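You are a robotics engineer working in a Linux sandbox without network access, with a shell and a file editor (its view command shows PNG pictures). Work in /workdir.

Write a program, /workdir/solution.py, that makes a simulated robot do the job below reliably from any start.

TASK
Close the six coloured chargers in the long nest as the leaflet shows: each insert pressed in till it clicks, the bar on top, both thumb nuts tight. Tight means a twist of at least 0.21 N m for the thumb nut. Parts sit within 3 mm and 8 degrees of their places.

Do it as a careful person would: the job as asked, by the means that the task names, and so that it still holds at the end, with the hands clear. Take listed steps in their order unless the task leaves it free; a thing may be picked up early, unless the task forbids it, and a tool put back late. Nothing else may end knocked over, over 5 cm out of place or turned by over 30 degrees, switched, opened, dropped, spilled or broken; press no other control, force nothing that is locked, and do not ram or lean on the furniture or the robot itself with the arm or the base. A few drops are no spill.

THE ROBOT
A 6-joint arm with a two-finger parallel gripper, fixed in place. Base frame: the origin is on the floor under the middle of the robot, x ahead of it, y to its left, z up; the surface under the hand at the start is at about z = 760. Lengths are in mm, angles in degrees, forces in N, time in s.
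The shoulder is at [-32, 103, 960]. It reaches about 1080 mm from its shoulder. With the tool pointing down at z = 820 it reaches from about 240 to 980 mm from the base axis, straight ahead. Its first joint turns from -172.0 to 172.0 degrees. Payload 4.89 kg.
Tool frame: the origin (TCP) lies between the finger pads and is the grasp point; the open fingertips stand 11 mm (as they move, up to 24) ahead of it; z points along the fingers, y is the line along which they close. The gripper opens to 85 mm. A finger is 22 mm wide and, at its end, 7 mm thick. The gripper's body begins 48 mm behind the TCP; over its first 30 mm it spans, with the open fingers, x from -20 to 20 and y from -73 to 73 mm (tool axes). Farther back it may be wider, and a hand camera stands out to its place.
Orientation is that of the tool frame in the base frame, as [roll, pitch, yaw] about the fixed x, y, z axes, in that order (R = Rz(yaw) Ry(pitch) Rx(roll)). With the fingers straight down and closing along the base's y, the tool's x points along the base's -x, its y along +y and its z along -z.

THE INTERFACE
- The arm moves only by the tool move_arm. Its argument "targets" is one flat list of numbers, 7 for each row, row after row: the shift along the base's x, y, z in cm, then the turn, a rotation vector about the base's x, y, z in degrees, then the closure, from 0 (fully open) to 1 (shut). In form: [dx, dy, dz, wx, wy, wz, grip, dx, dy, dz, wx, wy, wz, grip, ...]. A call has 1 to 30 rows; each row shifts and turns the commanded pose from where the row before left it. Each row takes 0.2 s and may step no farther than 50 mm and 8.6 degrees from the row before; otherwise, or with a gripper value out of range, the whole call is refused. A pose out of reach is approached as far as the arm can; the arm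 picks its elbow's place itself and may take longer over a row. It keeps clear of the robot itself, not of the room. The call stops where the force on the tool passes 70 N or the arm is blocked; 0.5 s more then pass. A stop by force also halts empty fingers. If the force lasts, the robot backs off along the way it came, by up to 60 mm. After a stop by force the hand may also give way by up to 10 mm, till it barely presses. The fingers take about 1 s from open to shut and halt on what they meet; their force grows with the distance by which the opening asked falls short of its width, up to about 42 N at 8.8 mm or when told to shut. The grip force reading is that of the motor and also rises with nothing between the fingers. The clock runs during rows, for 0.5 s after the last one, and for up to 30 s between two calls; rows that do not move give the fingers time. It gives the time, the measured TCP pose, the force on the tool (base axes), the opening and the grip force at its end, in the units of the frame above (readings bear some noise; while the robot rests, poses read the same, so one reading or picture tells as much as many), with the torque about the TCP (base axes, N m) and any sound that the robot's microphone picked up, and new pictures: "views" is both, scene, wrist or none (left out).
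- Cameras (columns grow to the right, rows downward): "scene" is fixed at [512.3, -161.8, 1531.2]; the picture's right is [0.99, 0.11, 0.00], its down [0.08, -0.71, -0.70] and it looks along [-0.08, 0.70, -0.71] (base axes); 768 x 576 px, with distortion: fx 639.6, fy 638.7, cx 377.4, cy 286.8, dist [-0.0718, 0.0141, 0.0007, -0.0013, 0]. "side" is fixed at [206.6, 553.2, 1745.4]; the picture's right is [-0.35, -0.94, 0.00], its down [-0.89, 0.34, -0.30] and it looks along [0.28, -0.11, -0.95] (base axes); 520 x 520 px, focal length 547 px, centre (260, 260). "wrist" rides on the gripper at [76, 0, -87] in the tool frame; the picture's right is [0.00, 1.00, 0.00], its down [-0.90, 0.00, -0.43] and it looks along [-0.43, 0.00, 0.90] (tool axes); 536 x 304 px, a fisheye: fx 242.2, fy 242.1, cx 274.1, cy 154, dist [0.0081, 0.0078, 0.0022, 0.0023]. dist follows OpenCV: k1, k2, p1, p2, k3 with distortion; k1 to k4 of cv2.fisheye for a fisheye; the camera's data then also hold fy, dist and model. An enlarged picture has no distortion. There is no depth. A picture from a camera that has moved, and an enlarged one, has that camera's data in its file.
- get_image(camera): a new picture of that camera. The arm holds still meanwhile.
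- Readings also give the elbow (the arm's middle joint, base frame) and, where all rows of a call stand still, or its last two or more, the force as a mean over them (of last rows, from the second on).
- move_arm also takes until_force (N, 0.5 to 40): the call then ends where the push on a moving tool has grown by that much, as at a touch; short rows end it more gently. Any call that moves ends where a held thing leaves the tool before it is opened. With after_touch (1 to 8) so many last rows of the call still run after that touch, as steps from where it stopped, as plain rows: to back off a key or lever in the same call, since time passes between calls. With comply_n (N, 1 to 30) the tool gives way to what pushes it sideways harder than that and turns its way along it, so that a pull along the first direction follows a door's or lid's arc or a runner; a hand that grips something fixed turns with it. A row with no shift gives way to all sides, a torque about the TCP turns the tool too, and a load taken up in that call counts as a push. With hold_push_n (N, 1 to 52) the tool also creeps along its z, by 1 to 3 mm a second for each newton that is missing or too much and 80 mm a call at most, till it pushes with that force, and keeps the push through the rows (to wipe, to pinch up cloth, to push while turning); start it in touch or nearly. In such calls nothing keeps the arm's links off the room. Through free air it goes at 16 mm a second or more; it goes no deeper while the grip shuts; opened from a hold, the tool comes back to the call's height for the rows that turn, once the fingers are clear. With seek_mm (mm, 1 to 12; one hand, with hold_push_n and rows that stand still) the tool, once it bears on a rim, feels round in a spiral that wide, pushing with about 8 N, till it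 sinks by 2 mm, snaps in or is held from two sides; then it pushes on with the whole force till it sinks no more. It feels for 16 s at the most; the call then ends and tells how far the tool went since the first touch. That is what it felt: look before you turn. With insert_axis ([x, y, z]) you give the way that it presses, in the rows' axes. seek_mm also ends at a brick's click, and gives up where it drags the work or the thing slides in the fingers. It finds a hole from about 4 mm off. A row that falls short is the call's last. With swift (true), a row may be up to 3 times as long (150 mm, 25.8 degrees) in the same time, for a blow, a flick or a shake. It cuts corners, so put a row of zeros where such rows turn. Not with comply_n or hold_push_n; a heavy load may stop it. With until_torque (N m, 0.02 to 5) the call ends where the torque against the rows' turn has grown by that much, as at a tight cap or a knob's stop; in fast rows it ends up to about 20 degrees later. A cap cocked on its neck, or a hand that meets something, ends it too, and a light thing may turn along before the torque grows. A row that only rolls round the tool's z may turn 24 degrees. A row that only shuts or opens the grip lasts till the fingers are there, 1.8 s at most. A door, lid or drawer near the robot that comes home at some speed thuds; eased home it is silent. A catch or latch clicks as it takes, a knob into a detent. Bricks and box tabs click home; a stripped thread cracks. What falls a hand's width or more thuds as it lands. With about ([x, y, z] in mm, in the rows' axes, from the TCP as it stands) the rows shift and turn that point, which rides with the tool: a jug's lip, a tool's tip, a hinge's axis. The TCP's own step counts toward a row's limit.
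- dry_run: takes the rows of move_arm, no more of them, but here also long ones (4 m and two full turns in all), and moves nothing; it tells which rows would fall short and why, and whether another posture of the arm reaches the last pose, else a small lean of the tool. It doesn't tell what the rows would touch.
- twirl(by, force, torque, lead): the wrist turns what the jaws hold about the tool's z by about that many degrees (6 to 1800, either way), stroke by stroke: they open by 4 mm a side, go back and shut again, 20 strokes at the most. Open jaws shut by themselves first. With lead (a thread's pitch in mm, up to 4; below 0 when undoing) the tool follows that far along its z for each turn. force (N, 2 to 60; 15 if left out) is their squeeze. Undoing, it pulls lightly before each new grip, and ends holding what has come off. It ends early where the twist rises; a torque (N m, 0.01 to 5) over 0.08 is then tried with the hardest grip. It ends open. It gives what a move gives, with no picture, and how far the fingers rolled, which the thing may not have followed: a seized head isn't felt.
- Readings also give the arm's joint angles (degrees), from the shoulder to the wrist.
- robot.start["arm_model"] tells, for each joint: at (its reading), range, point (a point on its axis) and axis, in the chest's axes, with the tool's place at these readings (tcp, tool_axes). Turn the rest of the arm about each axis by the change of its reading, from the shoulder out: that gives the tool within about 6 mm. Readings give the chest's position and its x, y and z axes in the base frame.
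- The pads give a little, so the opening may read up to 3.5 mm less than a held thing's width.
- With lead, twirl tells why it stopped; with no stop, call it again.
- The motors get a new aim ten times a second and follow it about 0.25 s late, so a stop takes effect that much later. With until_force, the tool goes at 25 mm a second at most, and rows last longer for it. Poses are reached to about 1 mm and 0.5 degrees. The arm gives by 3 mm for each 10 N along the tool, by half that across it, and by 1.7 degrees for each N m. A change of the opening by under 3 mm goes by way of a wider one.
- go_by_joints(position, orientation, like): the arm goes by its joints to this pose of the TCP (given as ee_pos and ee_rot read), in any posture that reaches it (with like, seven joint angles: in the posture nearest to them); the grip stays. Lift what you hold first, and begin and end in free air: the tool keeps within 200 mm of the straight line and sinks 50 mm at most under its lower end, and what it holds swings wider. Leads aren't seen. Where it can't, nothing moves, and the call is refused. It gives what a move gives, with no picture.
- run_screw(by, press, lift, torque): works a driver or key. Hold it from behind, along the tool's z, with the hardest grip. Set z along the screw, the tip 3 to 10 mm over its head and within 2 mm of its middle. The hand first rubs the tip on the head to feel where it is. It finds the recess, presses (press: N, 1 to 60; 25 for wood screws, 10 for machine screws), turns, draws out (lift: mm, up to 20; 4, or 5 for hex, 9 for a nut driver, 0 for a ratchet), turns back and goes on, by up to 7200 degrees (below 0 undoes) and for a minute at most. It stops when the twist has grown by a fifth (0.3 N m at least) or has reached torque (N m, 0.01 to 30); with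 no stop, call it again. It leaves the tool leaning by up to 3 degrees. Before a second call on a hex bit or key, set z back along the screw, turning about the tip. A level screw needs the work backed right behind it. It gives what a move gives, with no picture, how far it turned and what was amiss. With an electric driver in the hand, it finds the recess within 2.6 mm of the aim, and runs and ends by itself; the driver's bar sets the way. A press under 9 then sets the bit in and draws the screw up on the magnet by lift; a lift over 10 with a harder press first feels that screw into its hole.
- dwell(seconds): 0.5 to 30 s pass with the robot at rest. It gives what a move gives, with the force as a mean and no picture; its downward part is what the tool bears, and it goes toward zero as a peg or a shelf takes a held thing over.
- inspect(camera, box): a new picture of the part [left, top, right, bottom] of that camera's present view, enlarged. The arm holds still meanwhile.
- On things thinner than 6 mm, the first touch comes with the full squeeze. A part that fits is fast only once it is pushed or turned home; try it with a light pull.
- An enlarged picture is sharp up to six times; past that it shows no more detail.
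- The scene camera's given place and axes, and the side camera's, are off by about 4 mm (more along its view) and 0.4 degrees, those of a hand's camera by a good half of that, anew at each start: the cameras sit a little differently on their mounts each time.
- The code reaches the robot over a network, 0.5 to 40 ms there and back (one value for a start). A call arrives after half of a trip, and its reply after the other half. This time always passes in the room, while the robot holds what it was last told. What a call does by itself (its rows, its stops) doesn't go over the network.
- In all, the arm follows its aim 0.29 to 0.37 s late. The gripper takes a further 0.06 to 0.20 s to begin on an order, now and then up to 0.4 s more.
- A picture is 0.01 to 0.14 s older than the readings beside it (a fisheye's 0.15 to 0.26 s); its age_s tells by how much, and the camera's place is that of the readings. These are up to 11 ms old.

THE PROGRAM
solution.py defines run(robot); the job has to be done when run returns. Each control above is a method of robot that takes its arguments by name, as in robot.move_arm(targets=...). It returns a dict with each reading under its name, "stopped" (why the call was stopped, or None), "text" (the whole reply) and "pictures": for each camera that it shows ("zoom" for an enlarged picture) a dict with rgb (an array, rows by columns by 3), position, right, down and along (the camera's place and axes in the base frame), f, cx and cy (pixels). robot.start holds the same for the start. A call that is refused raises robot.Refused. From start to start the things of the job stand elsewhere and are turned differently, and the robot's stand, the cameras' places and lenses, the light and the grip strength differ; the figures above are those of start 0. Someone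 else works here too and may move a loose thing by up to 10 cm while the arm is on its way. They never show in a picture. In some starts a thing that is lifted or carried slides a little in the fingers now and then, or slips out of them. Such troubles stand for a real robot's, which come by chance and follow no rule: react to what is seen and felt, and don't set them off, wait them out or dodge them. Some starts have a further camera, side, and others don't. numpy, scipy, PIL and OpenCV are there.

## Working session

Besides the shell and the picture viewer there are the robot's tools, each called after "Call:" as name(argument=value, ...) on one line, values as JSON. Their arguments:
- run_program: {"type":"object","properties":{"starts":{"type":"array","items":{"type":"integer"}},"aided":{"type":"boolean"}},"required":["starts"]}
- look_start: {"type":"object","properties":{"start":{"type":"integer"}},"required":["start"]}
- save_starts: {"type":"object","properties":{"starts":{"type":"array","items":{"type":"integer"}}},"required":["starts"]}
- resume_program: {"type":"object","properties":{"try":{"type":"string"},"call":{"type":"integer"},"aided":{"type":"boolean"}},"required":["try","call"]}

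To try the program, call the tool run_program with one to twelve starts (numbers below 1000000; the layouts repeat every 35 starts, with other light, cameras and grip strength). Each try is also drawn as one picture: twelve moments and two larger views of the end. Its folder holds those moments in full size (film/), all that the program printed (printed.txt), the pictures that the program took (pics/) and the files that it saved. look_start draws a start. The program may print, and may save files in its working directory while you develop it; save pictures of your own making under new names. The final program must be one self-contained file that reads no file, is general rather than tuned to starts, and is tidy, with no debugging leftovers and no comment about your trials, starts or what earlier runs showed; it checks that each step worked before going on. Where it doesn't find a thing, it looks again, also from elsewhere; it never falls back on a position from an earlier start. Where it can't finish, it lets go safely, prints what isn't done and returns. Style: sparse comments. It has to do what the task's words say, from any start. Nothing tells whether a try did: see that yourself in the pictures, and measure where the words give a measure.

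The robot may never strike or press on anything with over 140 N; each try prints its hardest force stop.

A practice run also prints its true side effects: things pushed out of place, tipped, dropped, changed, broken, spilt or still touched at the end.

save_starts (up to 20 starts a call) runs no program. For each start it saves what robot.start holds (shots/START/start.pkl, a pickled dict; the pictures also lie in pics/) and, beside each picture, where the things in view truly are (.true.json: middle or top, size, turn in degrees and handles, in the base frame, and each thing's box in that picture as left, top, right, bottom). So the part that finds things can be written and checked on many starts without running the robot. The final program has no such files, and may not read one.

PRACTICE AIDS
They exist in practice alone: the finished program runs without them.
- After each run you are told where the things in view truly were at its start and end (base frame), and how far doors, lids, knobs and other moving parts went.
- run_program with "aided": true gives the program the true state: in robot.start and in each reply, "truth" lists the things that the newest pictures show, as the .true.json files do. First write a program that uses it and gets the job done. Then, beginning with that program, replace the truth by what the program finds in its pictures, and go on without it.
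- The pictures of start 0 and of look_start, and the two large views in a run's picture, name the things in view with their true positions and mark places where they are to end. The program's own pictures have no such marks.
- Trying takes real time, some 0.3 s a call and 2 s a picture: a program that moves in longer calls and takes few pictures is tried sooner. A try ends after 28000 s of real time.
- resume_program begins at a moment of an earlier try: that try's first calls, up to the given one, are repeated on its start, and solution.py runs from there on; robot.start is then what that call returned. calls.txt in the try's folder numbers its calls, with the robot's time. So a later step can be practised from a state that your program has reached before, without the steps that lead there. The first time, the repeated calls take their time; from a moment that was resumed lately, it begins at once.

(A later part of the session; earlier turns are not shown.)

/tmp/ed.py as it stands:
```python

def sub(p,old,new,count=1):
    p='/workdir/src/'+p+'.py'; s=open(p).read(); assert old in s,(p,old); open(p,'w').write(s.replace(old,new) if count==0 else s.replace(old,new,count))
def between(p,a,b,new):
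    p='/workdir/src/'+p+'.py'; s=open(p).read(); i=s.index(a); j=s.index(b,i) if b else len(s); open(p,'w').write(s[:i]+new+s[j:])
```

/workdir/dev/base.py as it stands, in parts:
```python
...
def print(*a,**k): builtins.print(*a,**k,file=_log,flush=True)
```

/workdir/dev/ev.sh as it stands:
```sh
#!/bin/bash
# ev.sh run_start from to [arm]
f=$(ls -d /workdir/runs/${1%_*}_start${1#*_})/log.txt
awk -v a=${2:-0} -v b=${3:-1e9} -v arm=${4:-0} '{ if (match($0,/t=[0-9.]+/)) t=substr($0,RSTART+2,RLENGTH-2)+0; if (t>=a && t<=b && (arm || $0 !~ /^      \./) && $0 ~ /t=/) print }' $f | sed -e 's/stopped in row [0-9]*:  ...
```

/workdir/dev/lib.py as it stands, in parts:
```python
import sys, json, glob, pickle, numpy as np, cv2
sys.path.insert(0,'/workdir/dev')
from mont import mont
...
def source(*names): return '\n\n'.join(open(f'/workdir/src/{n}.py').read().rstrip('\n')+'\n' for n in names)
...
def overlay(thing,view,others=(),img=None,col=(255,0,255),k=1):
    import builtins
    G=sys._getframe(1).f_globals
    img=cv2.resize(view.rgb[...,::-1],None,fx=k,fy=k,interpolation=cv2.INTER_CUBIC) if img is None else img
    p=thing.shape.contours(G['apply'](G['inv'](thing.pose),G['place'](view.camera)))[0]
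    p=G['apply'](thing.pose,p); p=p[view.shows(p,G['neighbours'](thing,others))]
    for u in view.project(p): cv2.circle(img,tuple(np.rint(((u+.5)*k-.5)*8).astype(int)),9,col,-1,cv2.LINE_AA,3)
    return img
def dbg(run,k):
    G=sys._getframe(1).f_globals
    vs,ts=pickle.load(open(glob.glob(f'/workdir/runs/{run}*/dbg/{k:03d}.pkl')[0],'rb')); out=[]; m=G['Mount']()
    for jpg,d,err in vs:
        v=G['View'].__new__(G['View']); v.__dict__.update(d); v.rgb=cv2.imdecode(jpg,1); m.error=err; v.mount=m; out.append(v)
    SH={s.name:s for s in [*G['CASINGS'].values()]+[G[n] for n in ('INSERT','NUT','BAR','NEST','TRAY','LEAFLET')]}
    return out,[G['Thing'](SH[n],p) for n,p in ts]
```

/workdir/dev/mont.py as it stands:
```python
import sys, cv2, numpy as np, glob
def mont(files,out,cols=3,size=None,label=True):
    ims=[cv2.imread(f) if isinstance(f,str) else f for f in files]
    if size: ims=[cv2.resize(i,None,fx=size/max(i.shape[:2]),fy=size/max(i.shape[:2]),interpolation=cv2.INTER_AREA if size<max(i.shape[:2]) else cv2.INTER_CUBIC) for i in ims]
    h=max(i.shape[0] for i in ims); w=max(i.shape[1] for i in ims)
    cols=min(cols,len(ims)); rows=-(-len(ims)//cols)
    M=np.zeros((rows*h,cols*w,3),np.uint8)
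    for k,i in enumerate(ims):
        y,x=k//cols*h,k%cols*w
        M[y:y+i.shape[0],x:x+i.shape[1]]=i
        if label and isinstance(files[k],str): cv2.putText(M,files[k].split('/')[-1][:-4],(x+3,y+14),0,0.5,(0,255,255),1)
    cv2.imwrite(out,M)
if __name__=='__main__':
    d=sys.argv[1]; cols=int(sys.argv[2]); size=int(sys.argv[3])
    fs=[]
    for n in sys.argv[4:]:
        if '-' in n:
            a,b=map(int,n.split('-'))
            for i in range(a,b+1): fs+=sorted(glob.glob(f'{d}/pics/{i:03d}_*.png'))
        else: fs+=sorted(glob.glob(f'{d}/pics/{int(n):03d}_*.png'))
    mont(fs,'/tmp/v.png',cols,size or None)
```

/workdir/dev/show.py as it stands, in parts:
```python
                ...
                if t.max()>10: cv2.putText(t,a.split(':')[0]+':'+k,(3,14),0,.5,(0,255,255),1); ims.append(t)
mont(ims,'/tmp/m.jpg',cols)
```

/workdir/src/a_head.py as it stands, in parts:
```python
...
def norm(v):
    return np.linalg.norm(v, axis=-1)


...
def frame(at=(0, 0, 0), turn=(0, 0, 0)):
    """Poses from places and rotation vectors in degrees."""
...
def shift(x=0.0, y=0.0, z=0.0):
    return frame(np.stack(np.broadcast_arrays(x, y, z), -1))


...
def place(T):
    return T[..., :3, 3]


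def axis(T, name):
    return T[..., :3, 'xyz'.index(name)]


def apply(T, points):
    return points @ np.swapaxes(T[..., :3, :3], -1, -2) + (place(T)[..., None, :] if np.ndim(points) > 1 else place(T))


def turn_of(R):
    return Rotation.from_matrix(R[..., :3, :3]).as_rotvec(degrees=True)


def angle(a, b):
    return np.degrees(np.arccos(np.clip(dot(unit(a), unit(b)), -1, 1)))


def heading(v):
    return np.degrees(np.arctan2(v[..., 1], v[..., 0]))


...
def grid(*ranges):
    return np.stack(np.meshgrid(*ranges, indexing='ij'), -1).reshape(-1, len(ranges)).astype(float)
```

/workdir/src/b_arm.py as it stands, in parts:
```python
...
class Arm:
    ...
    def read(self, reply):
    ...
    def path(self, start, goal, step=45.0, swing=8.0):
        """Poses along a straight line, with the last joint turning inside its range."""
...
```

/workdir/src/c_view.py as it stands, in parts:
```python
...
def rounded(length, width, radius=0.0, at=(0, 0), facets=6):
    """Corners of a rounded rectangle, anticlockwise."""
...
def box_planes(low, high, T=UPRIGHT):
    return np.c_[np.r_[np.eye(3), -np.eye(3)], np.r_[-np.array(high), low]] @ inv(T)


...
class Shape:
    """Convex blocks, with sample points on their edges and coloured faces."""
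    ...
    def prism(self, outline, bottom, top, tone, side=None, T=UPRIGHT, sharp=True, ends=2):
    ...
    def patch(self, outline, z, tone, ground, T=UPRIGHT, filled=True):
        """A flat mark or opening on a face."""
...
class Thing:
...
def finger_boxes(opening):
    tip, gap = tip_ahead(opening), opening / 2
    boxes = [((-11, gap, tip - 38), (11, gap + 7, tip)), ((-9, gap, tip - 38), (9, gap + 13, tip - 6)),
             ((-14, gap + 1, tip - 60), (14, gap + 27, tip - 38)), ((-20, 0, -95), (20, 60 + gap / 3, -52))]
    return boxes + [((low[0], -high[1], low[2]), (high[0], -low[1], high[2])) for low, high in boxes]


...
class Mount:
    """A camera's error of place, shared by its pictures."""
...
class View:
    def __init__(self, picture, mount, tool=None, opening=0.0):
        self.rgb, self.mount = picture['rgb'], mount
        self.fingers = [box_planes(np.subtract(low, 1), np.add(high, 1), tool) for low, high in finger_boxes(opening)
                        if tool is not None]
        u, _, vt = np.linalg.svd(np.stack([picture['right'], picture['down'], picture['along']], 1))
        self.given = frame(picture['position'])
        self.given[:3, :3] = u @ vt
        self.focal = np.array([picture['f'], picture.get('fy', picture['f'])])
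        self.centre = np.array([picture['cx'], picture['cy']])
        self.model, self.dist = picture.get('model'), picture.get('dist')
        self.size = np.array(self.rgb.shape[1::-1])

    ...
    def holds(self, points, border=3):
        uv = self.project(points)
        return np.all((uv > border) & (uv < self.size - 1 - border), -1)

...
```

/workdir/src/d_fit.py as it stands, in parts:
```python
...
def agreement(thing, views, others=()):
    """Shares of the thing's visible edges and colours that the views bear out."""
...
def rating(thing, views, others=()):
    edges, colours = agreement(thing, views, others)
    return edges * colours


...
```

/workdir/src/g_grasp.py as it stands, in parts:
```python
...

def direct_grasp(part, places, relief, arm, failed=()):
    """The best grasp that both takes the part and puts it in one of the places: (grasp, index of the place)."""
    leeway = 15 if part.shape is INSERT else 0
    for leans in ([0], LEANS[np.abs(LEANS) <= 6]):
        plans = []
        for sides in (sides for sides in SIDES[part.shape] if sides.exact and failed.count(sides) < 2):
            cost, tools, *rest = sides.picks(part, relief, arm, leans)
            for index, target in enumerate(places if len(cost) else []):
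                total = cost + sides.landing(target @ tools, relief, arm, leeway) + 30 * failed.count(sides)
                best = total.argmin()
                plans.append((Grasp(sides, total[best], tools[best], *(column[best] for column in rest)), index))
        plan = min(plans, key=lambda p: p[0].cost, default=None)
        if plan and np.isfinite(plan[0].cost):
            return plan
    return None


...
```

```bash
cd /workdir; cat > /tmp/e.py <<'E'
exec(open('/tmp/ed.py').read())
sub('c_view',"""        self.fingers = [box_planes(np.subtract(low, 1), np.add(high, 1), tool) for low, high in finger_boxes(opening)
                        if tool is not None]""","""        self.fingers = [box_planes(np.subtract(low, 1), np.add(high, 1), tool) for low, high in finger_boxes(opening + 3)
                        if tool is not None]""")
sub('g_grasp','''def direct_grasp(''','''def seen_in_hand(part, sides, tool, view, lean):
    """The held part as the view shows it. One view tells little of depth, so a slide has to be plain to count."""
    contact = apply(part.pose, sides.contact)
    sight = tool[:3, :3].T @ (contact - place(view.camera))
    basis = frame(contact - place(tool)) @ tool @ rot('y', np.degrees(np.arctan2(sight[0], sight[2])))
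    if part.shape is BAR:
        return fit(part, [view], (), (0, 0.2, 1, 0.5, 1, 0.3), frame(contact - place(tool)) @ tool, (4, 2, 1.2))
    still = fit(Thing(part.shape, part.pose), [view], (), (0.7, 0.3, 0.06, 1 + abs(lean), 1.5, 1), basis, (3, 1.5, 1.2))
    best = (rating(still, [view]) + 0.06, still)
    rounded_sides = sides.closing[0] and part.shape is not NUT
    for across, pitch, turn in grid([0, 4, -4], [0, 15, -15, 30, -30], [0, 14, -14] if rounded_sides else [0]):
        start = basis @ shift(across) @ rot('y', pitch) @ inv(basis) @ part.pose @ rot('z', turn)
        thing = fit(Thing(part.shape, start), [view], (), (2, 0.3, 0.5, 4, 4, 4), basis, (4, 2, 1.2))
        best = max(best, (rating(thing, [view]) - 0.002 * norm(turn_of(thing.pose @ inv(part.pose))), thing), key=lambda f: f[0])
    return best[1] if best[0] > 0.33 else part


def direct_grasp(''')
E
python3 /tmp/e.py; cat > /tmp/h2.py <<'E'
import sys,re,time; sys.path.insert(0,'/workdir/dev')
from lib import *
def note(*a,**k): pass
exec(source('a_head','b_arm','c_view','d_fit','e_find','f_space','g_grasp'))
D=pickle.load(open('/tmp/holds.pkl','rb')); SH={s.name:s for s in [*CASINGS.values(),INSERT,NUT,BAR]}
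ims=[]
for d in D:
    if not re.search(sys.argv[1],d['name']+' '+d['id']+' ') or not (d['first'] or len(sys.argv)>2): continue
    v=View.__new__(View); v.__dict__.update(d['view'][0]); v.mount=Mount(); v.mount.error=d['view'][1]
    v.fingers=[box_planes(np.subtract(low, 1), np.add(high, 1), d['tool']) for low, high in finger_boxes(d['w']+3)]
    sh=SH[d['name']]; sides=min(SIDES[sh],key=lambda s:abs(s.width-d['w']))
    b=d['tool'].copy(); b[:3,3]=apply(d['fit'],sides.contact)-b[:3,:3]@place(d['slide'])
    applied=True
    exp=b@inv(d['slide'])@inv(b)@d['fit']
    t0=time.time(); t=seen_in_hand(Thing(sh,exp),sides,d['tool'],v,0); e=Thing(sh,exp)
    R=d['tool'][:3,:3].T
    print(d['id'],d['name'][:8],d['w'],'exp',R@(e.middle-d['true']+[0,0,.5]),'new',R@(t.middle-d['true']+[0,0,.5]),'turn',(R@turn_of(t.pose@inv(exp))).round(1),'r %.2f %.2f'%(rating(e,[v]),rating(t,[v])),'yaw %.0f %.0f'%(heading(axis(t.pose,'x')),d['yaw']),'tilt %.0f %.0f'%(angle(axis(t.pose,'z'),UP),d['tilt']),'%.1fs'%(time.time()-t0))
    ims.append(cv2.resize(overlay(t,v),(400,400)))
mont(ims[:12],'/tmp/m.jpg',4)
E
python3 /tmp/h2.py 'insert|nut'
```

```text
0:030 insert 16.3 exp [ 0.24 -0.8  -0.96] new [ 0.54 -0.61 -0.72] turn [-0.3 -0.   0.2] r 0.46 0.49 yaw 64 64 tilt 0 1 0.3s
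0:034 insert 16.4 exp [ 0.    0.38 -1.34] new [ 0.42  0.53 -1.11] turn [-0.2  0.3  0.2] r 0.55 0.54 yaw 64 64 tilt 0 0 0.3s
0:038 insert 16.6 exp [ 0.29  0.25 -0.44] new [ 0.05  0.3  -0.61] turn [-0.  -0.   0.1] r 0.41 0.48 yaw 64 64 tilt 0 1 0.3s
0:042 insert 16.2 exp [-0.06 -0.43 -0.39] new [ 0.06 -0.33 -0.35] turn [-0.2  0.2  0. ] r 0.58 0.58 yaw 64 64 tilt 1 0 0.3s
0:048 insert 37.2 exp [-1.37  0.79 -1.26] new [-0.08  0.15 -0.87] turn [ 1.   1.8 -0.9] r 0.31 0.76 yaw 65 65 tilt 2 2 1.1s
0:054 insert 36.9 exp [-1.6   0.48 -0.88] new [-1.03  0.17 -0.56] turn [ 0.6  0.4 -0.4] r 0.42 0.79 yaw 64 64 tilt 1 2 1.1s
0:062 thumb nu 29.8 exp [-0.07 -0.17 -0.83] new [ 0.22 -0.21 -0.64] turn [ 0.2  0.4 -0. ] r 0.57 0.68 yaw -146 170 tilt 1 2 0.3s
0:066 thumb nu 29.2 exp [-0.69 -0.03 -0.52] new [-0.31  0.04 -0.24] turn [ 0.1 -0.4  0. ] r 0.64 0.83 yaw -26 75 tilt 0 3 0.3s
0:070 thumb nu 27.6 exp [ 0.02  0.11 -0.13] new [-0.25  0.06 -0.36] turn [-0.   0.5 -0. ] r 0.64 0.78 yaw 34 146 tilt 0 2 0.3s
1:035 insert 16.3 exp [-0.96 -0.49 -0.13] new [-0.47 -0.07  0.27] turn [-0.8 -0.2  0.3] r 0.34 0.51 yaw -132 -131 tilt 1 1 0.3s
1:039 insert 16.5 exp [-1.45 -0.09  0.39] new [-0.9   0.31  0.8 ] turn [-0.9 -0.   0.2] r 0.41 0.59 yaw -131 -132 tilt 1 1 0.3s
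1:043 insert 16.4 exp [-0.38 -0.27 -0.56] new [ 0.22 -0.18 -0.2 ] turn [-0.   0.3  0. ] r 0.40 0.51 yaw -132 -132 tilt 0 0 0.3s
1:047 insert 16.4 exp [-0.63 -0.18  0.04] new [-0.03 -0.01  0.46] turn [-0.3  0.1  0.1] r 0.39 0.51 yaw -131 -132 tilt 0 1 0.3s
1:051 insert 16.4 exp [-0.33  0.05 -2.78] new [ 1.55  0.25 -1.49] turn [-0.3  0.4 -0.4] r 0.32 0.53 yaw -131 -132 tilt 1 0 0.3s
1:059 insert 37.5 exp [1.21 0.35 0.3 ] new [-0.34  0.35 -0.44] turn [ 3.4  2.3 -3.4] r 0.25 0.62 yaw -127 -124 tilt 2 2 1.0s
3:030 insert 37.1 exp [-0.04 -0.58  0.93] new [-0.15 -0.41  0.82] turn [-0.4  0.1  0.1] r 0.65 0.69 yaw -134 -134 tilt 0 1 1.1s
3:034 insert 36.4 exp [0.19 0.39 0.83] new [0.22 0.3  0.72] turn [ 0.3  0.9 14. ] r 0.35 0.66 yaw -148 -147 tilt 1 1 1.1s
3:048 insert 37.2 exp [-0.61  0.21  1.11] new [-0.69  0.57  1.1 ] turn [-0.2 -0.1  0.1] r 0.61 0.73 yaw -135 -135 tilt 0 1 1.0s
3:053 insert 37.2 exp [0.21 0.   0.21] new [ 0.01 -0.06  0.2 ] turn [ 0.2 -0.6 -0.1] r 0.70 0.75 yaw -134 -135 tilt 1 0 1.0s
3:058 insert 37.4 exp [-1.57 -0.64  0.71] new [-0.82 -0.35  1.23] turn [-0.3  0.2  0.5] r 0.32 0.40 yaw -134 -135 tilt 1 3 1.1s
3:063 insert 37.1 exp [-1.44 -0.12  0.03] new [-0.37 -0.11  0.68] turn [-0.1  0.5  0.3] r 0.41 0.63 yaw -134 -135 tilt 0 1 1.2s
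3:075 insert 37.2 exp [ 0.6  -0.24  0.61] new [0.14 0.1  0.33] turn [-0.1 -0.2  0.1] r 0.46 0.75 yaw -134 -134 tilt 0 0 1.1s
3:089 thumb nu 27.7 exp [ 0.15 -0.4  -0.33] new [ 0.41 -0.29 -0.13] turn [-0.  -0.2 -0. ] r 0.72 0.83 yaw 16 -52 tilt 0 1 0.3s
3:093 thumb nu 28.2 exp [-0.04  0.05  1.  ] new [-0.34  0.07  0.81] turn [-0.1 -0.6 -0. ] r 0.73 0.81 yaw 16 -53 tilt 1 2 0.3s
5:036 insert 16.4 exp [0.05 0.01 0.43] new [ 0.03 -0.08  0.37] turn [0.  0.2 0.1] r 0.54 0.55 yaw 43 43 tilt 0 1 0.3s
5:040 insert 16.4 exp [-0.5  -0.    0.39] new [-0.27  0.32  0.54] turn [-0.5  0.1  0.3] r 0.54 0.55 yaw 43 43 tilt 1 1 0.3s
5:052 insert 16.7 exp [-0.25 -0.39  0.39] new [ 0.3  -0.45  0.66] turn [0.1 0.5 0.1] r 0.42 0.48 yaw 43 43 tilt 1 0 0.3s
5:058 insert 37.6 exp [ 1.07 -0.66  0.59] new [-0.25 -0.85 -0.31] turn [ 0.1 -0.2  0.1] r 0.29 0.72 yaw 43 43 tilt 1 2 1.0s
5:067 insert 37.1 exp [-0.08 -0.03 -0.35] new [-0.06 -0.17 -0.34] turn [0.  0.1 0.2] r 0.74 0.76 yaw 43 42 tilt 0 1 1.0s
5:076 insert 37.3 exp [-1.9  -0.   -0.88] new [-0.75  0.14 -0.03] turn [-0.3  0.1  0.4] r 0.44 0.76 yaw 43 43 tilt 0 1 1.2s
5:085 thumb nu 29.8 exp [-0.02 -0.35  0.51] new [-0.28 -0.61  0.33] turn [-0.2 -0.   0. ] r 0.53 0.67 yaw -167 147 tilt 0 0 0.3s
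5:089 thumb nu 27.7 exp [ 0.3  -0.35  0.29] new [ 0.46 -0.56  0.41] turn [-0.  0. -0.] r 0.61 0.66 yaw -167 170 tilt 0 0 0.3s
```

```bash
cd /workdir; sed -i 's/(2, 0.3, 0.5, 4, 4, 4)/(2, 0.3, 1.5, 4, 4, 4)/' src/g_grasp.py; python3 /tmp/h2.py 'casing|insert' | awk '{ $NF=""; print }' | cut -c1-140; W=200 dev/ev.sh 020_1 60 110 | cut -c1-190;  python3 /tmp/h2.py ' 1:06[0-3]| 3:03[5-9]| 1:007' all
```

```text
0:006 yellow c 20.3 exp [ 0.27 -0.15 0.18] new [-0.18 -0.3 -0.09] turn [ 0.1 -0.2 -0. ] r 0.58 0.69 yaw 64 64 tilt 0 0 
0:010 blue cas 20.6 exp [-0.5 -0.2 -0.46] new [-0.61 -0.21 -0.59] turn [-0.3 0.1 0.1] r 0.54 0.57 yaw 64 64 tilt 1 1 
0:014 yellow c 20.5 exp [ 0.37 -0.41 -0.42] new [-0.04 -0.32 -0.71] turn [-0.2 -0.1 -0. ] r 0.56 0.69 yaw 64 64 tilt 0 1 
0:018 blue cas 20.7 exp [ 0.15 -0.04 -0.31] new [-0.35 -0.35 -0.65] turn [ 0.6 -0.1 -0.2] r 0.45 0.62 yaw 64 65 tilt 0 0 
0:022 red casi 20.8 exp [ 0.14 0.12 -0.19] new [ 0.07 0.17 -0.25] turn [-0.6 0. 0.3] r 0.58 0.61 yaw 64 64 tilt 1 1 
0:026 red casi 20.1 exp [-0.05 0.1 -0. ] new [ 0.04 -0.42 0. ] turn [ 1. 0.2 -0.2] r 0.54 0.60 yaw 65 -116 tilt 1 1 
0:030 insert 16.3 exp [ 0.24 -0.8 -0.96] new [ 0.54 -0.61 -0.72] turn [-0.3 -0. 0.2] r 0.46 0.49 yaw 64 64 tilt 0 1 
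0:034 insert 16.4 exp [ 0. 0.38 -1.34] new [ 0.42 0.53 -1.11] turn [-0.2 0.3 0.2] r 0.55 0.54 yaw 64 64 tilt 0 0 
0:038 insert 16.6 exp [ 0.29 0.25 -0.44] new [ 0.05 0.3 -0.61] turn [-0. -0. 0.1] r 0.41 0.48 yaw 64 64 tilt 0 1 
0:042 insert 16.2 exp [-0.06 -0.43 -0.39] new [ 0.06 -0.33 -0.35] turn [-0.2 0.2 0. ] r 0.58 0.58 yaw 64 64 tilt 1 0 
0:048 insert 37.2 exp [-1.37 0.79 -1.26] new [-0.08 0.15 -0.87] turn [ 1. 1.8 -0.9] r 0.31 0.76 yaw 65 65 tilt 2 2 
0:054 insert 36.9 exp [-1.6 0.48 -0.88] new [-1.03 0.17 -0.56] turn [ 0.6 0.4 -0.4] r 0.42 0.79 yaw 64 64 tilt 1 2 
1:006 yellow c 20.2 exp [-0.31 0.1 4.99] new [-0.79 0.19 4.39] turn [-0. 0.8 -0. ] r 0.47 0.60 yaw -131 -131 tilt 1 0 
1:011 blue cas 20.3 exp [-0.2 -0. 0.53] new [0.22 0.23 0.81] turn [-0.1 0.1 0.2] r 0.43 0.56 yaw -132 -132 tilt 0 0 
1:015 yellow c 20.6 exp [-0.76 -0.07 -0.13] new [-0.17 0.36 0.35] turn [-0.2 -0.2 0.3] r 0.45 0.76 yaw -132 -131 tilt 0 0 
1:019 red casi 20.4 exp [-0.52 0.17 -0.2 ] new [-0.2 0.45 0.01] turn [-0.1 0.1 0.1] r 0.59 0.71 yaw -132 -131 tilt 0 0 
1:023 red casi 20.3 exp [-1.29 -0.41 -0.09] new [-1.13 0.13 -0.05] turn [-0.5 0.3 0.1] r 0.47 0.59 yaw 48 48 tilt 0 1 
1:031 blue cas 20.2 exp [-0.23 0.18 -0.4 ] new [0.29 0.4 0. ] turn [ 0. -0.1 0.3] r 0.40 0.59 yaw -132 -131 tilt 0 0 
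1:035 insert 16.3 exp [-0.96 -0.49 -0.13] new [-0.47 -0.07 0.27] turn [-0.8 -0.2 0.3] r 0.34 0.51 yaw -132 -131 tilt 1 1 
1:039 insert 16.5 exp [-1.45 -0.09 0.39] new [-0.9 0.31 0.8 ] turn [-0.9 -0. 0.2] r 0.41 0.59 yaw -131 -132 tilt 1 1 
1:043 insert 16.4 exp [-0.38 -0.27 -0.56] new [ 0.22 -0.18 -0.2 ] turn [-0. 0.3 0. ] r 0.40 0.51 yaw -132 -132 tilt 0 0 
1:047 insert 16.4 exp [-0.63 -0.18 0.04] new [-0.03 -0.01 0.46] turn [-0.3 0.1 0.1] r 0.39 0.51 yaw -131 -132 tilt 0 1 
1:051 insert 16.4 exp [-0.33 0.05 -2.78] new [ 1.25 0.28 -0.79] turn [-0.5 0.6 -0.4] r 0.32 0.53 yaw -131 -132 tilt 1 0 
1:059 insert 37.5 exp [1.21 0.35 0.3 ] new [-0.38 0.59 -0.41] turn [ 4.5 2.3 -3.3] r 0.25 0.65 yaw -126 -124 tilt 2 2 
3:006 red casi 20.1 exp [-0.16 0.43 0.7 ] new [-0.1 0.87 0.8 ] turn [-0.4 -0.2 0.2] r 0.56 0.65 yaw 46 46 tilt 0 1 
3:010 yellow c 20.3 exp [-0.16 0.08 0.15] new [-0.17 0.18 0.23] turn [-0.1 -0.3 0.1] r 0.70 0.72 yaw -134 46 tilt 0 0 
3:014 red casi 20.1 exp [-0.01 0.21 0.79] new [-0.4 0.4 0.52] turn [-0. -0. 0.] r 0.53 0.66 yaw 46 46 tilt 0 0 
3:018 blue cas 20.8 exp [-0.3 -0.08 -0.04] new [-0.31 0.33 0.03] turn [-0.7 -0.3 0.2] r 0.53 0.65 yaw -134 -134 tilt 1 2 
3:022 yellow c 20.2 exp [0.32 0.29 0.28] new [0.32 0.41 0.29] turn [ 0.3 -0. 0.1] r 0.65 0.70 yaw -134 46 tilt 0 0 
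3:026 blue cas 20.6 exp [ 0.83 -0.05 -0.1 ] new [ 0.87 0.51 -0.16] turn [-0.6 0.3 0.3] r 0.44 0.57 yaw 45 46 tilt 1 1 
3:030 insert 37.1 exp [-0.04 -0.58 0.93] new [-0.15 -0.41 0.82] turn [-0.4 0.1 0.1] r 0.65 0.69 yaw -134 -134 tilt 0 1 
3:034 insert 36.4 exp [0.19 0.39 0.83] new [-0.09 0.37 1.04] turn [ 0.3 0.9 14.9] r 0.35 0.68 yaw -149 -147 tilt 1 1 
3:048 insert 37.2 exp [-0.61 0.21 1.11] new [-0.69 0.57 1.1 ] turn [-0.2 -0.1 0.1] r 0.61 0.73 yaw -135 -135 tilt 0 1 
3:053 insert 37.2 exp [0.21 0. 0.21] new [ 0.01 -0.06 0.2 ] turn [ 0.2 -0.6 -0.1] r 0.70 0.75 yaw -134 -135 tilt 1 0 
3:058 insert 37.4 exp [-1.57 -0.64 0.71] new [-0.11 -0.02 0.69] turn [-1.5 1.2 1.4] r 0.32 0.47 yaw -133 -135 tilt 2 3 
3:063 insert 37.1 exp [-1.44 -0.12 0.03] new [-0.37 -0.11 0.68] turn [-0.1 0.5 0.3] r 0.41 0.63 yaw -134 -135 tilt 0 1 
3:075 insert 37.2 exp [ 0.6 -0.24 0.61] new [0.14 0.1 0.33] turn [-0.1 -0.2 0.1] r 0.46 0.75 yaw -134 -134 tilt 0 0 
5:006 yellow c 20.6 exp [ 0.68 -0.45 -0.17] new [ 0.52 -0.37 -0.29] turn [-0.5 0. -0.1] r 0.65 0.71 yaw 43 44 tilt 0 0 
5:010 blue cas 20.3 exp [-0.37 0.3 0.52] new [-0.12 0.11 0.75] turn [-0.3 -0.2 -0.1] r 0.48 0.64 yaw 43 43 tilt 0 0 
5:014 blue cas 20.5 exp [ 0.16 -0.19 0.36] new [ 0.24 -0.3 0.46] turn [-0.2 -0.2 -0.1] r 0.60 0.63 yaw 43 43 tilt 0 0 
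5:019 red casi 20.5 exp [-0.66 -0.15 0.34] new [-0.7 -0.36 0.45] turn [-0.1 -0.5 -0.1] r 0.57 0.65 yaw 43 43 tilt 1 0 
5:024 red casi 36.7 exp [0.19 0.23 0.17] new [ 0.54 -0.25 0.39] turn [0.6 0.1 0.1] r 0.52 0.78 yaw 43 -137 tilt 1 0 
5:032 yellow c 20.4 exp [ 0.67 -0.37 -0.14] new [ 0.62 -0.26 -0.17] turn [-0.7 -0. 0.1] r 0.70 0.75 yaw 43 43 tilt 0 1 
5:036 insert 16.4 exp [0.05 0.01 0.43] new [ 0.03 -0.08 0.37] turn [0. 0.2 0.1] r 0.54 0.55 yaw 43 43 tilt 0 1 
5:040 insert 16.4 exp [-0.5 -0. 0.39] new [-0.27 0.32 0.54] turn [-0.5 0.1 0.3] r 0.54 0.55 yaw 43 43 tilt 1 1 
5:052 insert 16.7 exp [-0.25 -0.39 0.39] new [ 0.3 -0.45 0.66] turn [0.1 0.5 0.1] r 0.42 0.48 yaw 43 43 tilt 1 0 
5:058 insert 37.6 exp [ 1.07 -0.66 0.59] new [-0.25 -0.85 -0.31] turn [ 0.1 -0.2 0.1] r 0.29 0.72 yaw 43 43 tilt 1 2 
5:067 insert 37.1 exp [-0.08 -0.03 -0.35] new [-0.06 -0.17 -0.34] turn [0. 0.1 0.2] r 0.74 0.76 yaw 43 42 tilt 0 1 
5:076 insert 37.3 exp [-1.9 -0. -0.88] new [-0.75 0.14 -0.03] turn [-0.3 0.1 0.4] r 0.44 0.76 yaw 43 43 tilt 0 1 
t=79 [004] study yellow casing 0.89 [613.1 418.66 792.77] 0.53 | truth yellow casing [ 1.1 -0.34 -0.23] yaw 45.0 tilt 0
t=79 direct yellow casing 3 0 0.16 0.53 0.0 32.4
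t=84 [005] last look 0.8 [-0.15 0.06 -0.15] | truth yellow casing [ 0.76 -0.05 -0.38] yaw 45.0 tilt 0
t=88 gripped [-0.1 0.35 0.08] 20.2
t=96 [006] hold 0.63 11 [-0.8 0.07 -2.54] [ 0.33 -1.64 -0.24] | truth yellow casing [-1.14 -1.36 -2.94] yaw -131.0 tilt 0
t=101 lowered (0, 0) 3 12.59 [-0.25 -0.36]
t=102 lowered (0, 0) 8 12.59 [-0.25 -0.46]
t=104 [007] hold 0.7 1 [ 0.58 0.09 -1.1 ] [-0.11 0.63 0.04] | truth yellow casing [-1.35 -1. -1.94] yaw -132.0 tilt 2
t=110 lowered (0, 0) 3 -1.6 [ 0.37 -0.6 ]
1:007 yellow c 20.2 exp [-2.52 -0.48  2.49] new [-2.83 -0.5   2.34] turn [ 0.1 -0.3 -0.1] r 0.66 0.66 yaw -132 -132 tilt 1 2 0.4s
1:060 insert 37.5 exp [-2.5   1.01  3.65] new [1.06 0.85 6.91] turn [ 4.2 14.8 -4.3] r 0.44 0.86 yaw -126 -124 tilt 15 4 0.9s
1:061 insert 36.7 exp [1.95 1.35 8.96] new [2.04 1.31 9.09] turn [ 2.5 -0.1 -3.6] r 0.51 0.79 yaw -127 -124 tilt 0 20 1.0s
1:062 insert 36.7 exp [ 2.83  0.84 10.16] new [-2.5   0.31  2.96] turn [  8.4 -24.8  -6.5] r 0.52 0.71 yaw -122 -124 tilt 25 25 1.0s
1:063 insert 36.7 exp [ 2.89 -0.23 11.93] new [ 0.61 -0.13 10.8 ] turn [ 4.5 -6.2 -6.5] r 0.44 0.70 yaw -123 -123 tilt 6 32 0.9s
3:035 insert 35.5 exp [-3.74  1.34  3.38] new [-3.68 -0.16  3.42] turn [ 4.5 -0.6 18. ] r 0.24 0.65 yaw -152 -153 tilt 4 6 1.1s
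3:036 insert 34.8 exp [-3.59  1.06  3.69] new [-3.47 -0.01  3.53] turn [ 3.6  1.  19.8] r 0.23 0.61 yaw -154 -155 tilt 4 6 1.1s
3:037 insert 34.4 exp [-4.79  0.69  4.28] new [-4.71 -0.51  4.06] turn [ 3.5  2.5 20.4] r 0.22 0.64 yaw -155 -156 tilt 4 9 1.1s
3:038 insert 34.4 exp [-6.17  0.95  4.66] new [-3.66  0.24  4.12] turn [ 4.2  9.4 21.6] r 0.23 0.62 yaw -155 -157 tilt 10 13 1.1s
3:039 insert 34.4 exp [-6.94  0.74  4.66] new [-3.69  0.06  3.87] turn [ 4.4 12.1 21.9] r 0.24 0.61 yaw -156 -157 tilt 13 16 1.1s
```

```bash
cd /workdir; cat > /tmp/h3.py <<'E'
import sys,re,time; sys.path.insert(0,'/workdir/dev')
from lib import *
def note(*a,**k): pass
exec(source('a_head','b_arm','c_view','d_fit','e_find','f_space','g_grasp'))
D=pickle.load(open('/tmp/holds.pkl','rb')); SH={s.name:s for s in [*CASINGS.values(),INSERT,NUT,BAR]}
ims=[]
for d in D:
    if not re.search(sys.argv[1],d['name']+' '+d['id']+' ') or not (d['first'] or len(sys.argv)>2): continue
    v=View.__new__(View); v.__dict__.update(d['view'][0]); v.mount=Mount(); v.mount.error=d['view'][1]
    v.fingers=[box_planes(np.subtract(low, 1), np.add(high, 1), d['tool']) for low, high in finger_boxes(d['w']+3)]
    sh=SH[d['name']]; sides=min(SIDES[sh],key=lambda s:abs(s.width-d['w'])); tool=d['tool']
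    t=Thing(sh,d['fit']); t.pose=frame(d['true']-[0,0,.5]-t.middle)@t.pose
    contact=apply(t.pose,sides.contact); sight = tool[:3, :3].T @ (contact - place(v.camera))
    basis = frame(contact - place(tool)) @ tool @ rot('y', np.degrees(np.arctan2(sight[0], sight[2])))
    out=[]
    for s in range(-6,7):
        q=fit(Thing(sh,frame(s*axis(basis,'z'))@t.pose),[v],(),(1,.3,.01,2,3,2),frame(s*axis(basis,'z'))@basis,(3,1.5,1.2)); out.append(rating(q,[v]))
        if s==0: ims.append(overlay(q,v))
    out=np.array(out); print(d['id'],d['name'][:8],d['w'],(100*(out-out.max())).round().astype(int),out.argmax()-6,'%.2f'%out.max())
mont(ims[:6],'/tmp/m.jpg',3)
E
python3 /tmp/h3.py 'casing|insert|nut'; python3 /tmp/h3.py '1:006|1:051|1:011|0:030|3:058|5:085' >/dev/null
```

```text
0:006 yellow c 20.3 [-24 -23 -19 -13 -10  -3   0  -3  -3  -6 -12 -12 -13] 0 0.67
0:010 blue cas 20.6 [-23 -24 -24 -14  -9  -4   0  -1  -8  -7 -11 -14 -20] 0 0.58
0:014 yellow c 20.5 [-31 -33 -18 -13 -10  -5   0  -1  -1  -8 -10 -20 -13] 0 0.72
0:018 blue cas 20.7 [-20 -18 -12  -7  -6  -2   0  -3  -3  -9 -11  -8 -11] 0 0.60
0:022 red casi 20.8 [-22 -22 -20 -17  -9  -4  -1   0  -2  -8  -8  -8 -10] 1 0.61
0:026 red casi 20.1 [-15 -15 -12 -12 -12  -4  -1   0  -5  -8  -9 -13 -18] 1 0.61
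0:030 insert 16.3 [-26 -24 -18 -10  -6  -4  -3  -2  -4  -6  -2   0  -1] 5 0.52
0:034 insert 16.4 [-24 -21 -15 -13 -11  -4  -2  -2  -2  -1   0  -3  -6] 4 0.58
0:038 insert 16.6 [-31 -28 -23 -21 -13  -9  -4  -2   0  -1  -2  -4  -4] 2 0.57
0:042 insert 16.2 [-31 -30 -28 -20 -16 -12  -3  -2   0  -1  -2  -6  -6] 2 0.61
0:048 insert 37.2 [-25 -20 -14  -8  -3  -1   0  -1  -1  -9 -11 -20 -24] 0 0.76
0:054 insert 36.9 [-27 -21 -14  -7  -3  -1  -3   0  -1 -10 -18 -24 -27] 1 0.79
0:062 thumb nu 29.8 [-17 -14 -13  -9  -3   0  -1  -3  -6 -14 -19 -22 -24] -1 0.68
0:066 thumb nu 29.2 [-21 -22 -19 -19  -4  -2   0   0  -4  -6  -2  -2  -1] 0 0.71
0:070 thumb nu 27.6 [-25 -19 -16  -8  -4  -1   0  -3  -6 -12 -15 -18 -20] 0 0.78
1:006 yellow c 20.2 [-26 -25 -24 -18 -12  -5   0  -1  -3  -5  -9 -11 -13] 0 0.73
1:011 blue cas 20.3 [-23 -22 -21 -13  -9  -8  -4  -1   0  -2  -3  -6  -8] 2 0.58
1:015 yellow c 20.6 [-26 -23 -18 -11  -7  -4  -2  -1   0  -3  -6 -17 -18] 2 0.74
1:019 red casi 20.4 [-25 -24 -19 -14  -8  -7  -2  -1   0  -4  -7 -11 -16] 2 0.70
1:023 red casi 20.3 [-22 -21 -19 -18 -16  -7  -3  -1   0  -6  -5 -10  -4] 2 0.61
1:031 blue cas 20.2 [-24 -24 -20 -15 -10  -7  -3   0  -2  -4  -5  -8 -10] 1 0.61
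1:035 insert 16.3 [-25 -23 -18  -5  -2  -2  -2   0  -1   0  -1  -5  -8] 3 0.52
1:039 insert 16.5 [-27 -25 -10  -8  -6  -3  -2  -3  -3   0   0  -2  -6] 3 0.54
1:043 insert 16.4 [-27 -27 -25 -12  -6  -4  -2   0  -1   0  -2  -7  -8] 3 0.54
1:047 insert 16.4 [-30 -28 -12  -9  -5  -4  -3   0  -3   0  -2  -5  -6] 3 0.51
1:051 insert 16.4 [-29 -25 -17  -8  -4  -3  -3  -2  -2   0  -5  -8 -11] 3 0.56
1:059 insert 37.5 [-12 -11  -9  -8  -8  -8   0   0  -2  -3  -4  -3  -2] 0 0.50
3:006 red casi 20.1 [-14 -13 -12  -8  -5  -4  -3   0  -4   0  -5 -11 -17] 3 0.59
3:010 yellow c 20.3 [-23 -24 -23 -16  -9  -3   0  -2  -8  -7 -10 -16 -17] 0 0.72
3:014 red casi 20.1 [-20 -16 -18 -19 -13  -4  -2   0  -2  -5 -12 -12 -16] 1 0.65
3:018 blue cas 20.8 [-18 -17 -16 -16  -6  -1   0  -2  -8 -15 -19 -22 -20] 0 0.65
3:022 yellow c 20.2 [-25 -22 -20 -17 -13  -4   0  -2  -7  -6 -10 -14 -16] 0 0.70
3:026 blue cas 20.6 [-21 -20 -20 -11 -12  -3   0  -1  -3  -5 -15 -13 -14] 0 0.58
3:030 insert 37.1 [-27 -19 -20 -17 -13  -9  -6  -8  -1   0  -1  -4 -15] 3 0.72
3:034 insert 36.4 [-14 -12 -11  -9  -9  -9  -8  -3  -3  -2   0  -2  -2] 4 0.45
3:048 insert 37.2 [-35 -27 -20 -16  -9  -3   0  -2  -6  -9 -11 -16 -24] 0 0.72
3:053 insert 37.2 [-35 -29 -24 -19 -15  -7  -3  -2  -1   0 -11 -12 -18] 3 0.78
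3:058 insert 37.4 [-18 -17 -13 -10  -4  -6  -4   0  -4  -3  -8 -11  -6] 1 0.48
3:063 insert 37.1 [-24 -19 -15  -6  -5  -6  -4   0  -4  -2  -7  -7  -9] 1 0.60
3:075 insert 37.2 [-29 -21 -15 -10  -6  -4   0   0  -2  -6 -11 -23 -24] 1 0.75
3:089 thumb nu 27.7 [-27 -20 -15 -13  -6  -1   0  -1  -6 -10 -15 -18 -19] 0 0.85
3:093 thumb nu 28.2 [-32 -26 -18 -12  -7  -3  -1   0  -3  -5  -9 -13 -18] 1 0.80
5:006 yellow c 20.6 [-35 -30 -24 -24 -13  -6   0  -5  -5 -14 -10 -16 -16] 0 0.74
5:010 blue cas 20.3 [-22 -18 -18 -20 -14  -7  -4   0  -1  -6 -11 -10 -10] 1 0.65
5:014 blue cas 20.5 [-24 -25 -21 -16  -8  -3   0  -3  -7  -9 -14 -14 -15] 0 0.63
5:019 red casi 20.5 [-20 -19 -20 -16  -8  -3   0   0  -2  -5  -5 -13 -13] 0 0.64
5:024 red casi 36.7 [-25 -20 -22  -8  -3   0  -1  -4 -13 -17 -19 -21 -21] -1 0.76
5:032 yellow c 20.4 [-29 -26 -22 -19 -12  -4   0  -3  -5  -8 -10 -21 -23] 0 0.76
5:036 insert 16.4 [-26 -25 -17 -14  -7  -5  -5  -5  -4  -2   0  -4  -5] 4 0.57
5:040 insert 16.4 [-21 -18 -15 -11  -7  -4  -2  -2  -1   0  -2  -3  -6] 3 0.58
5:052 insert 16.7 [-19 -18 -16  -9 -13  -5  -2  -1   0  -1  -7  -8 -11] 2 0.49
5:058 insert 37.6 [-10 -13  -1   0  -2  -2  -2   0  -2  -2  -4  -4  -4] -3 0.64
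5:067 insert 37.1 [-22 -17 -13 -13 -14  -4   0  -4 -14 -13 -16 -22 -22] 0 0.77
5:076 insert 37.3 [-25 -19 -20 -17 -10  -9  -4  -1  -6   0  -2 -13 -12] 3 0.77
5:085 thumb nu 29.8 [-11  -8  -7  -5  -3   0   0  -2  -6 -10 -12 -13 -13] 0 0.54
5:089 thumb nu 27.7 [-20 -16 -11  -8  -4   0   0  -1  -4  -8 -11 -16 -21] 0 0.62
```

View /tmp/m.jpg

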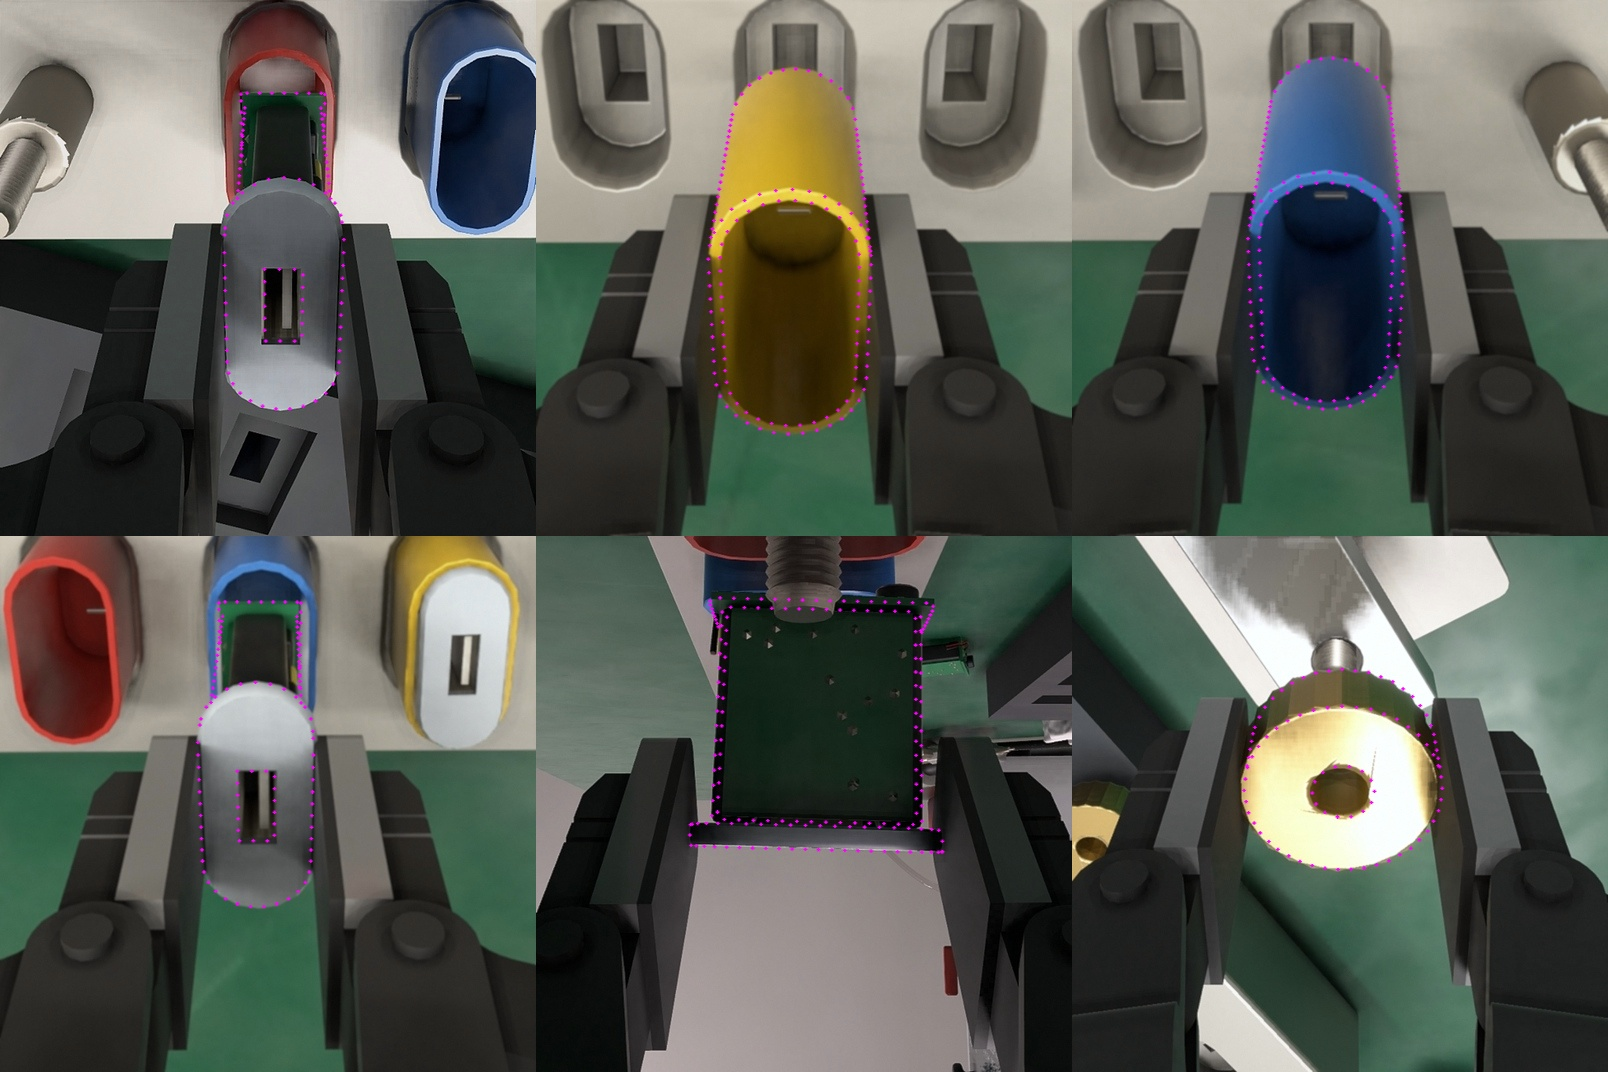

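```bash
cd /workdir; cat > /tmp/h4.py <<'E'
import sys,re,time; sys.path.insert(0,'/workdir/dev')
from lib import *
def note(*a,**k): pass
exec(source('a_head','b_arm','c_view','d_fit','e_find','f_space','g_grasp'))
D=pickle.load(open('/tmp/holds.pkl','rb'))
def model(p):
    shape = Shape('insert').prism(rounded(p['cl'], p['cw'], p['cw']/2), -p['ct'], 0, 'pale', sharp=False)
    shape.patch(rounded(p['sl'], p['sw']), 0, 'dark', 'pale', filled=False)
    shape.prism(rounded(p['bl'], p['bw']), -p['z1'], -p['ct'], 'dark', sharp=False, ends=0)
    shape.prism(rounded(p['gl'], p['gw']), -p['z1']-p['gt'], -p['z1'], 'green', sharp=False)
    shape.patch(rounded(12.8, 12.4, at=(-2.05, 22.75)), p['bw']/2, 'yellow', 'dark', rot('x', -90))
    shape.patch(rounded(p['pl'], p['ph'], at=(0, -19)), p['bw']/2, 'green', 'dark', rot('x', 90))
    shape.corners = np.r_[shape.corners, [[-11, 0, -39.5]]]
    return shape
P=dict(cl=36.9,cw=15.9,ct=2.9,sl=12,sw=5.2,bl=29.4,bw=12.5,z1=34.8,gl=33,gw=13.8,gt=.9,pl=27.9,ph=31)
C=[]
for d in D:
    if d['name']!='insert' or not d['first'] or d['id'] in('3:034','1:059'): continue
    v=View.__new__(View); v.__dict__.update(d['view'][0]); v.mount=Mount(); v.mount.error=d['view'][1]
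    v.fingers=[box_planes(np.subtract(low, 1), np.add(high, 1), d['tool']) for low, high in finger_boxes(d['w']+3)]
    sides=min(SIDES[INSERT],key=lambda s:abs(s.width-d['w'])); tool=d['tool']
    t=Thing(INSERT,d['fit']); t.pose=frame(d['true']-[0,0,.5]-t.middle)@t.pose
    contact=apply(t.pose,sides.contact); sight = tool[:3, :3].T @ (contact - place(v.camera))
    basis = frame(contact - place(tool)) @ tool @ rot('y', np.degrees(np.arctan2(sight[0], sight[2])))
    t=fit(t,[v],(),(1,.3,.01,2,3,2),basis,(3,1.5,1.2))
    C.append(([v],t.pose,basis,(1,.3,.01,2,3,2)))
import os
for s in (0,1,3,5):
    for l in open(f'/workdir/runs/020_start{s}/log.txt'):
        m=re.search(r'\[(\d+)\] study insert (\S+)',l)
        if m and float(m[2])>.55 and int(m[1])%2:
            vs,ts=dbg(f'020_start{s}',int(m[1])); C.append((vs,ts[0].pose,None,(1,1,1,2,2,2)))
print(len(C))
def score(p):
    sh=model(p); out=[]
    for vs,pose,basis,spread in C:
        t=fit(Thing(sh,pose),vs,(),spread,basis,(1.5,1.2)); out.append(agreement(t,vs)[0])
    out=np.array(out); return out.mean()
best=score(P); print(best)
for step in (.5,.25,.25):
    for k in P:
        for sg in (1,-1):
            imp=False
            while True:
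                q=dict(P); q[k]=round(P[k]+sg*step,2)
                if q[k]<.3: break
                s=score(q)
                if s>best+.001: best,P,imp=s,q,True
                else: break
            if imp: break
    print(step,round(best,3),P,flush=True)
E
time python3 /tmp/h4.py
```

```text
35
0.72765417380645
0.5 0.769 {'cl': 36.9, 'cw': 15.4, 'ct': 3.4, 'sl': 12, 'sw': 4.7, 'bl': 29.4, 'bw': 12.5, 'z1': 35.3, 'gl': 33, 'gw': 13.3, 'gt': 1.4, 'pl': 26.9, 'ph': 31}
0.25 0.769 {'cl': 36.9, 'cw': 15.4, 'ct': 3.4, 'sl': 12, 'sw': 4.7, 'bl': 29.4, 'bw': 12.5, 'z1': 35.3, 'gl': 33, 'gw': 13.3, 'gt': 1.4, 'pl': 26.9, 'ph': 31}
0.25 0.769 {'cl': 36.9, 'cw': 15.4, 'ct': 3.4, 'sl': 12, 'sw': 4.7, 'bl': 29.4, 'bw': 12.5, 'z1': 35.3, 'gl': 33, 'gw': 13.3, 'gt': 1.4, 'pl': 26.9, 'ph': 31}
real	1m17.478s
user	1m16.590s
sys	0m1.068s
```

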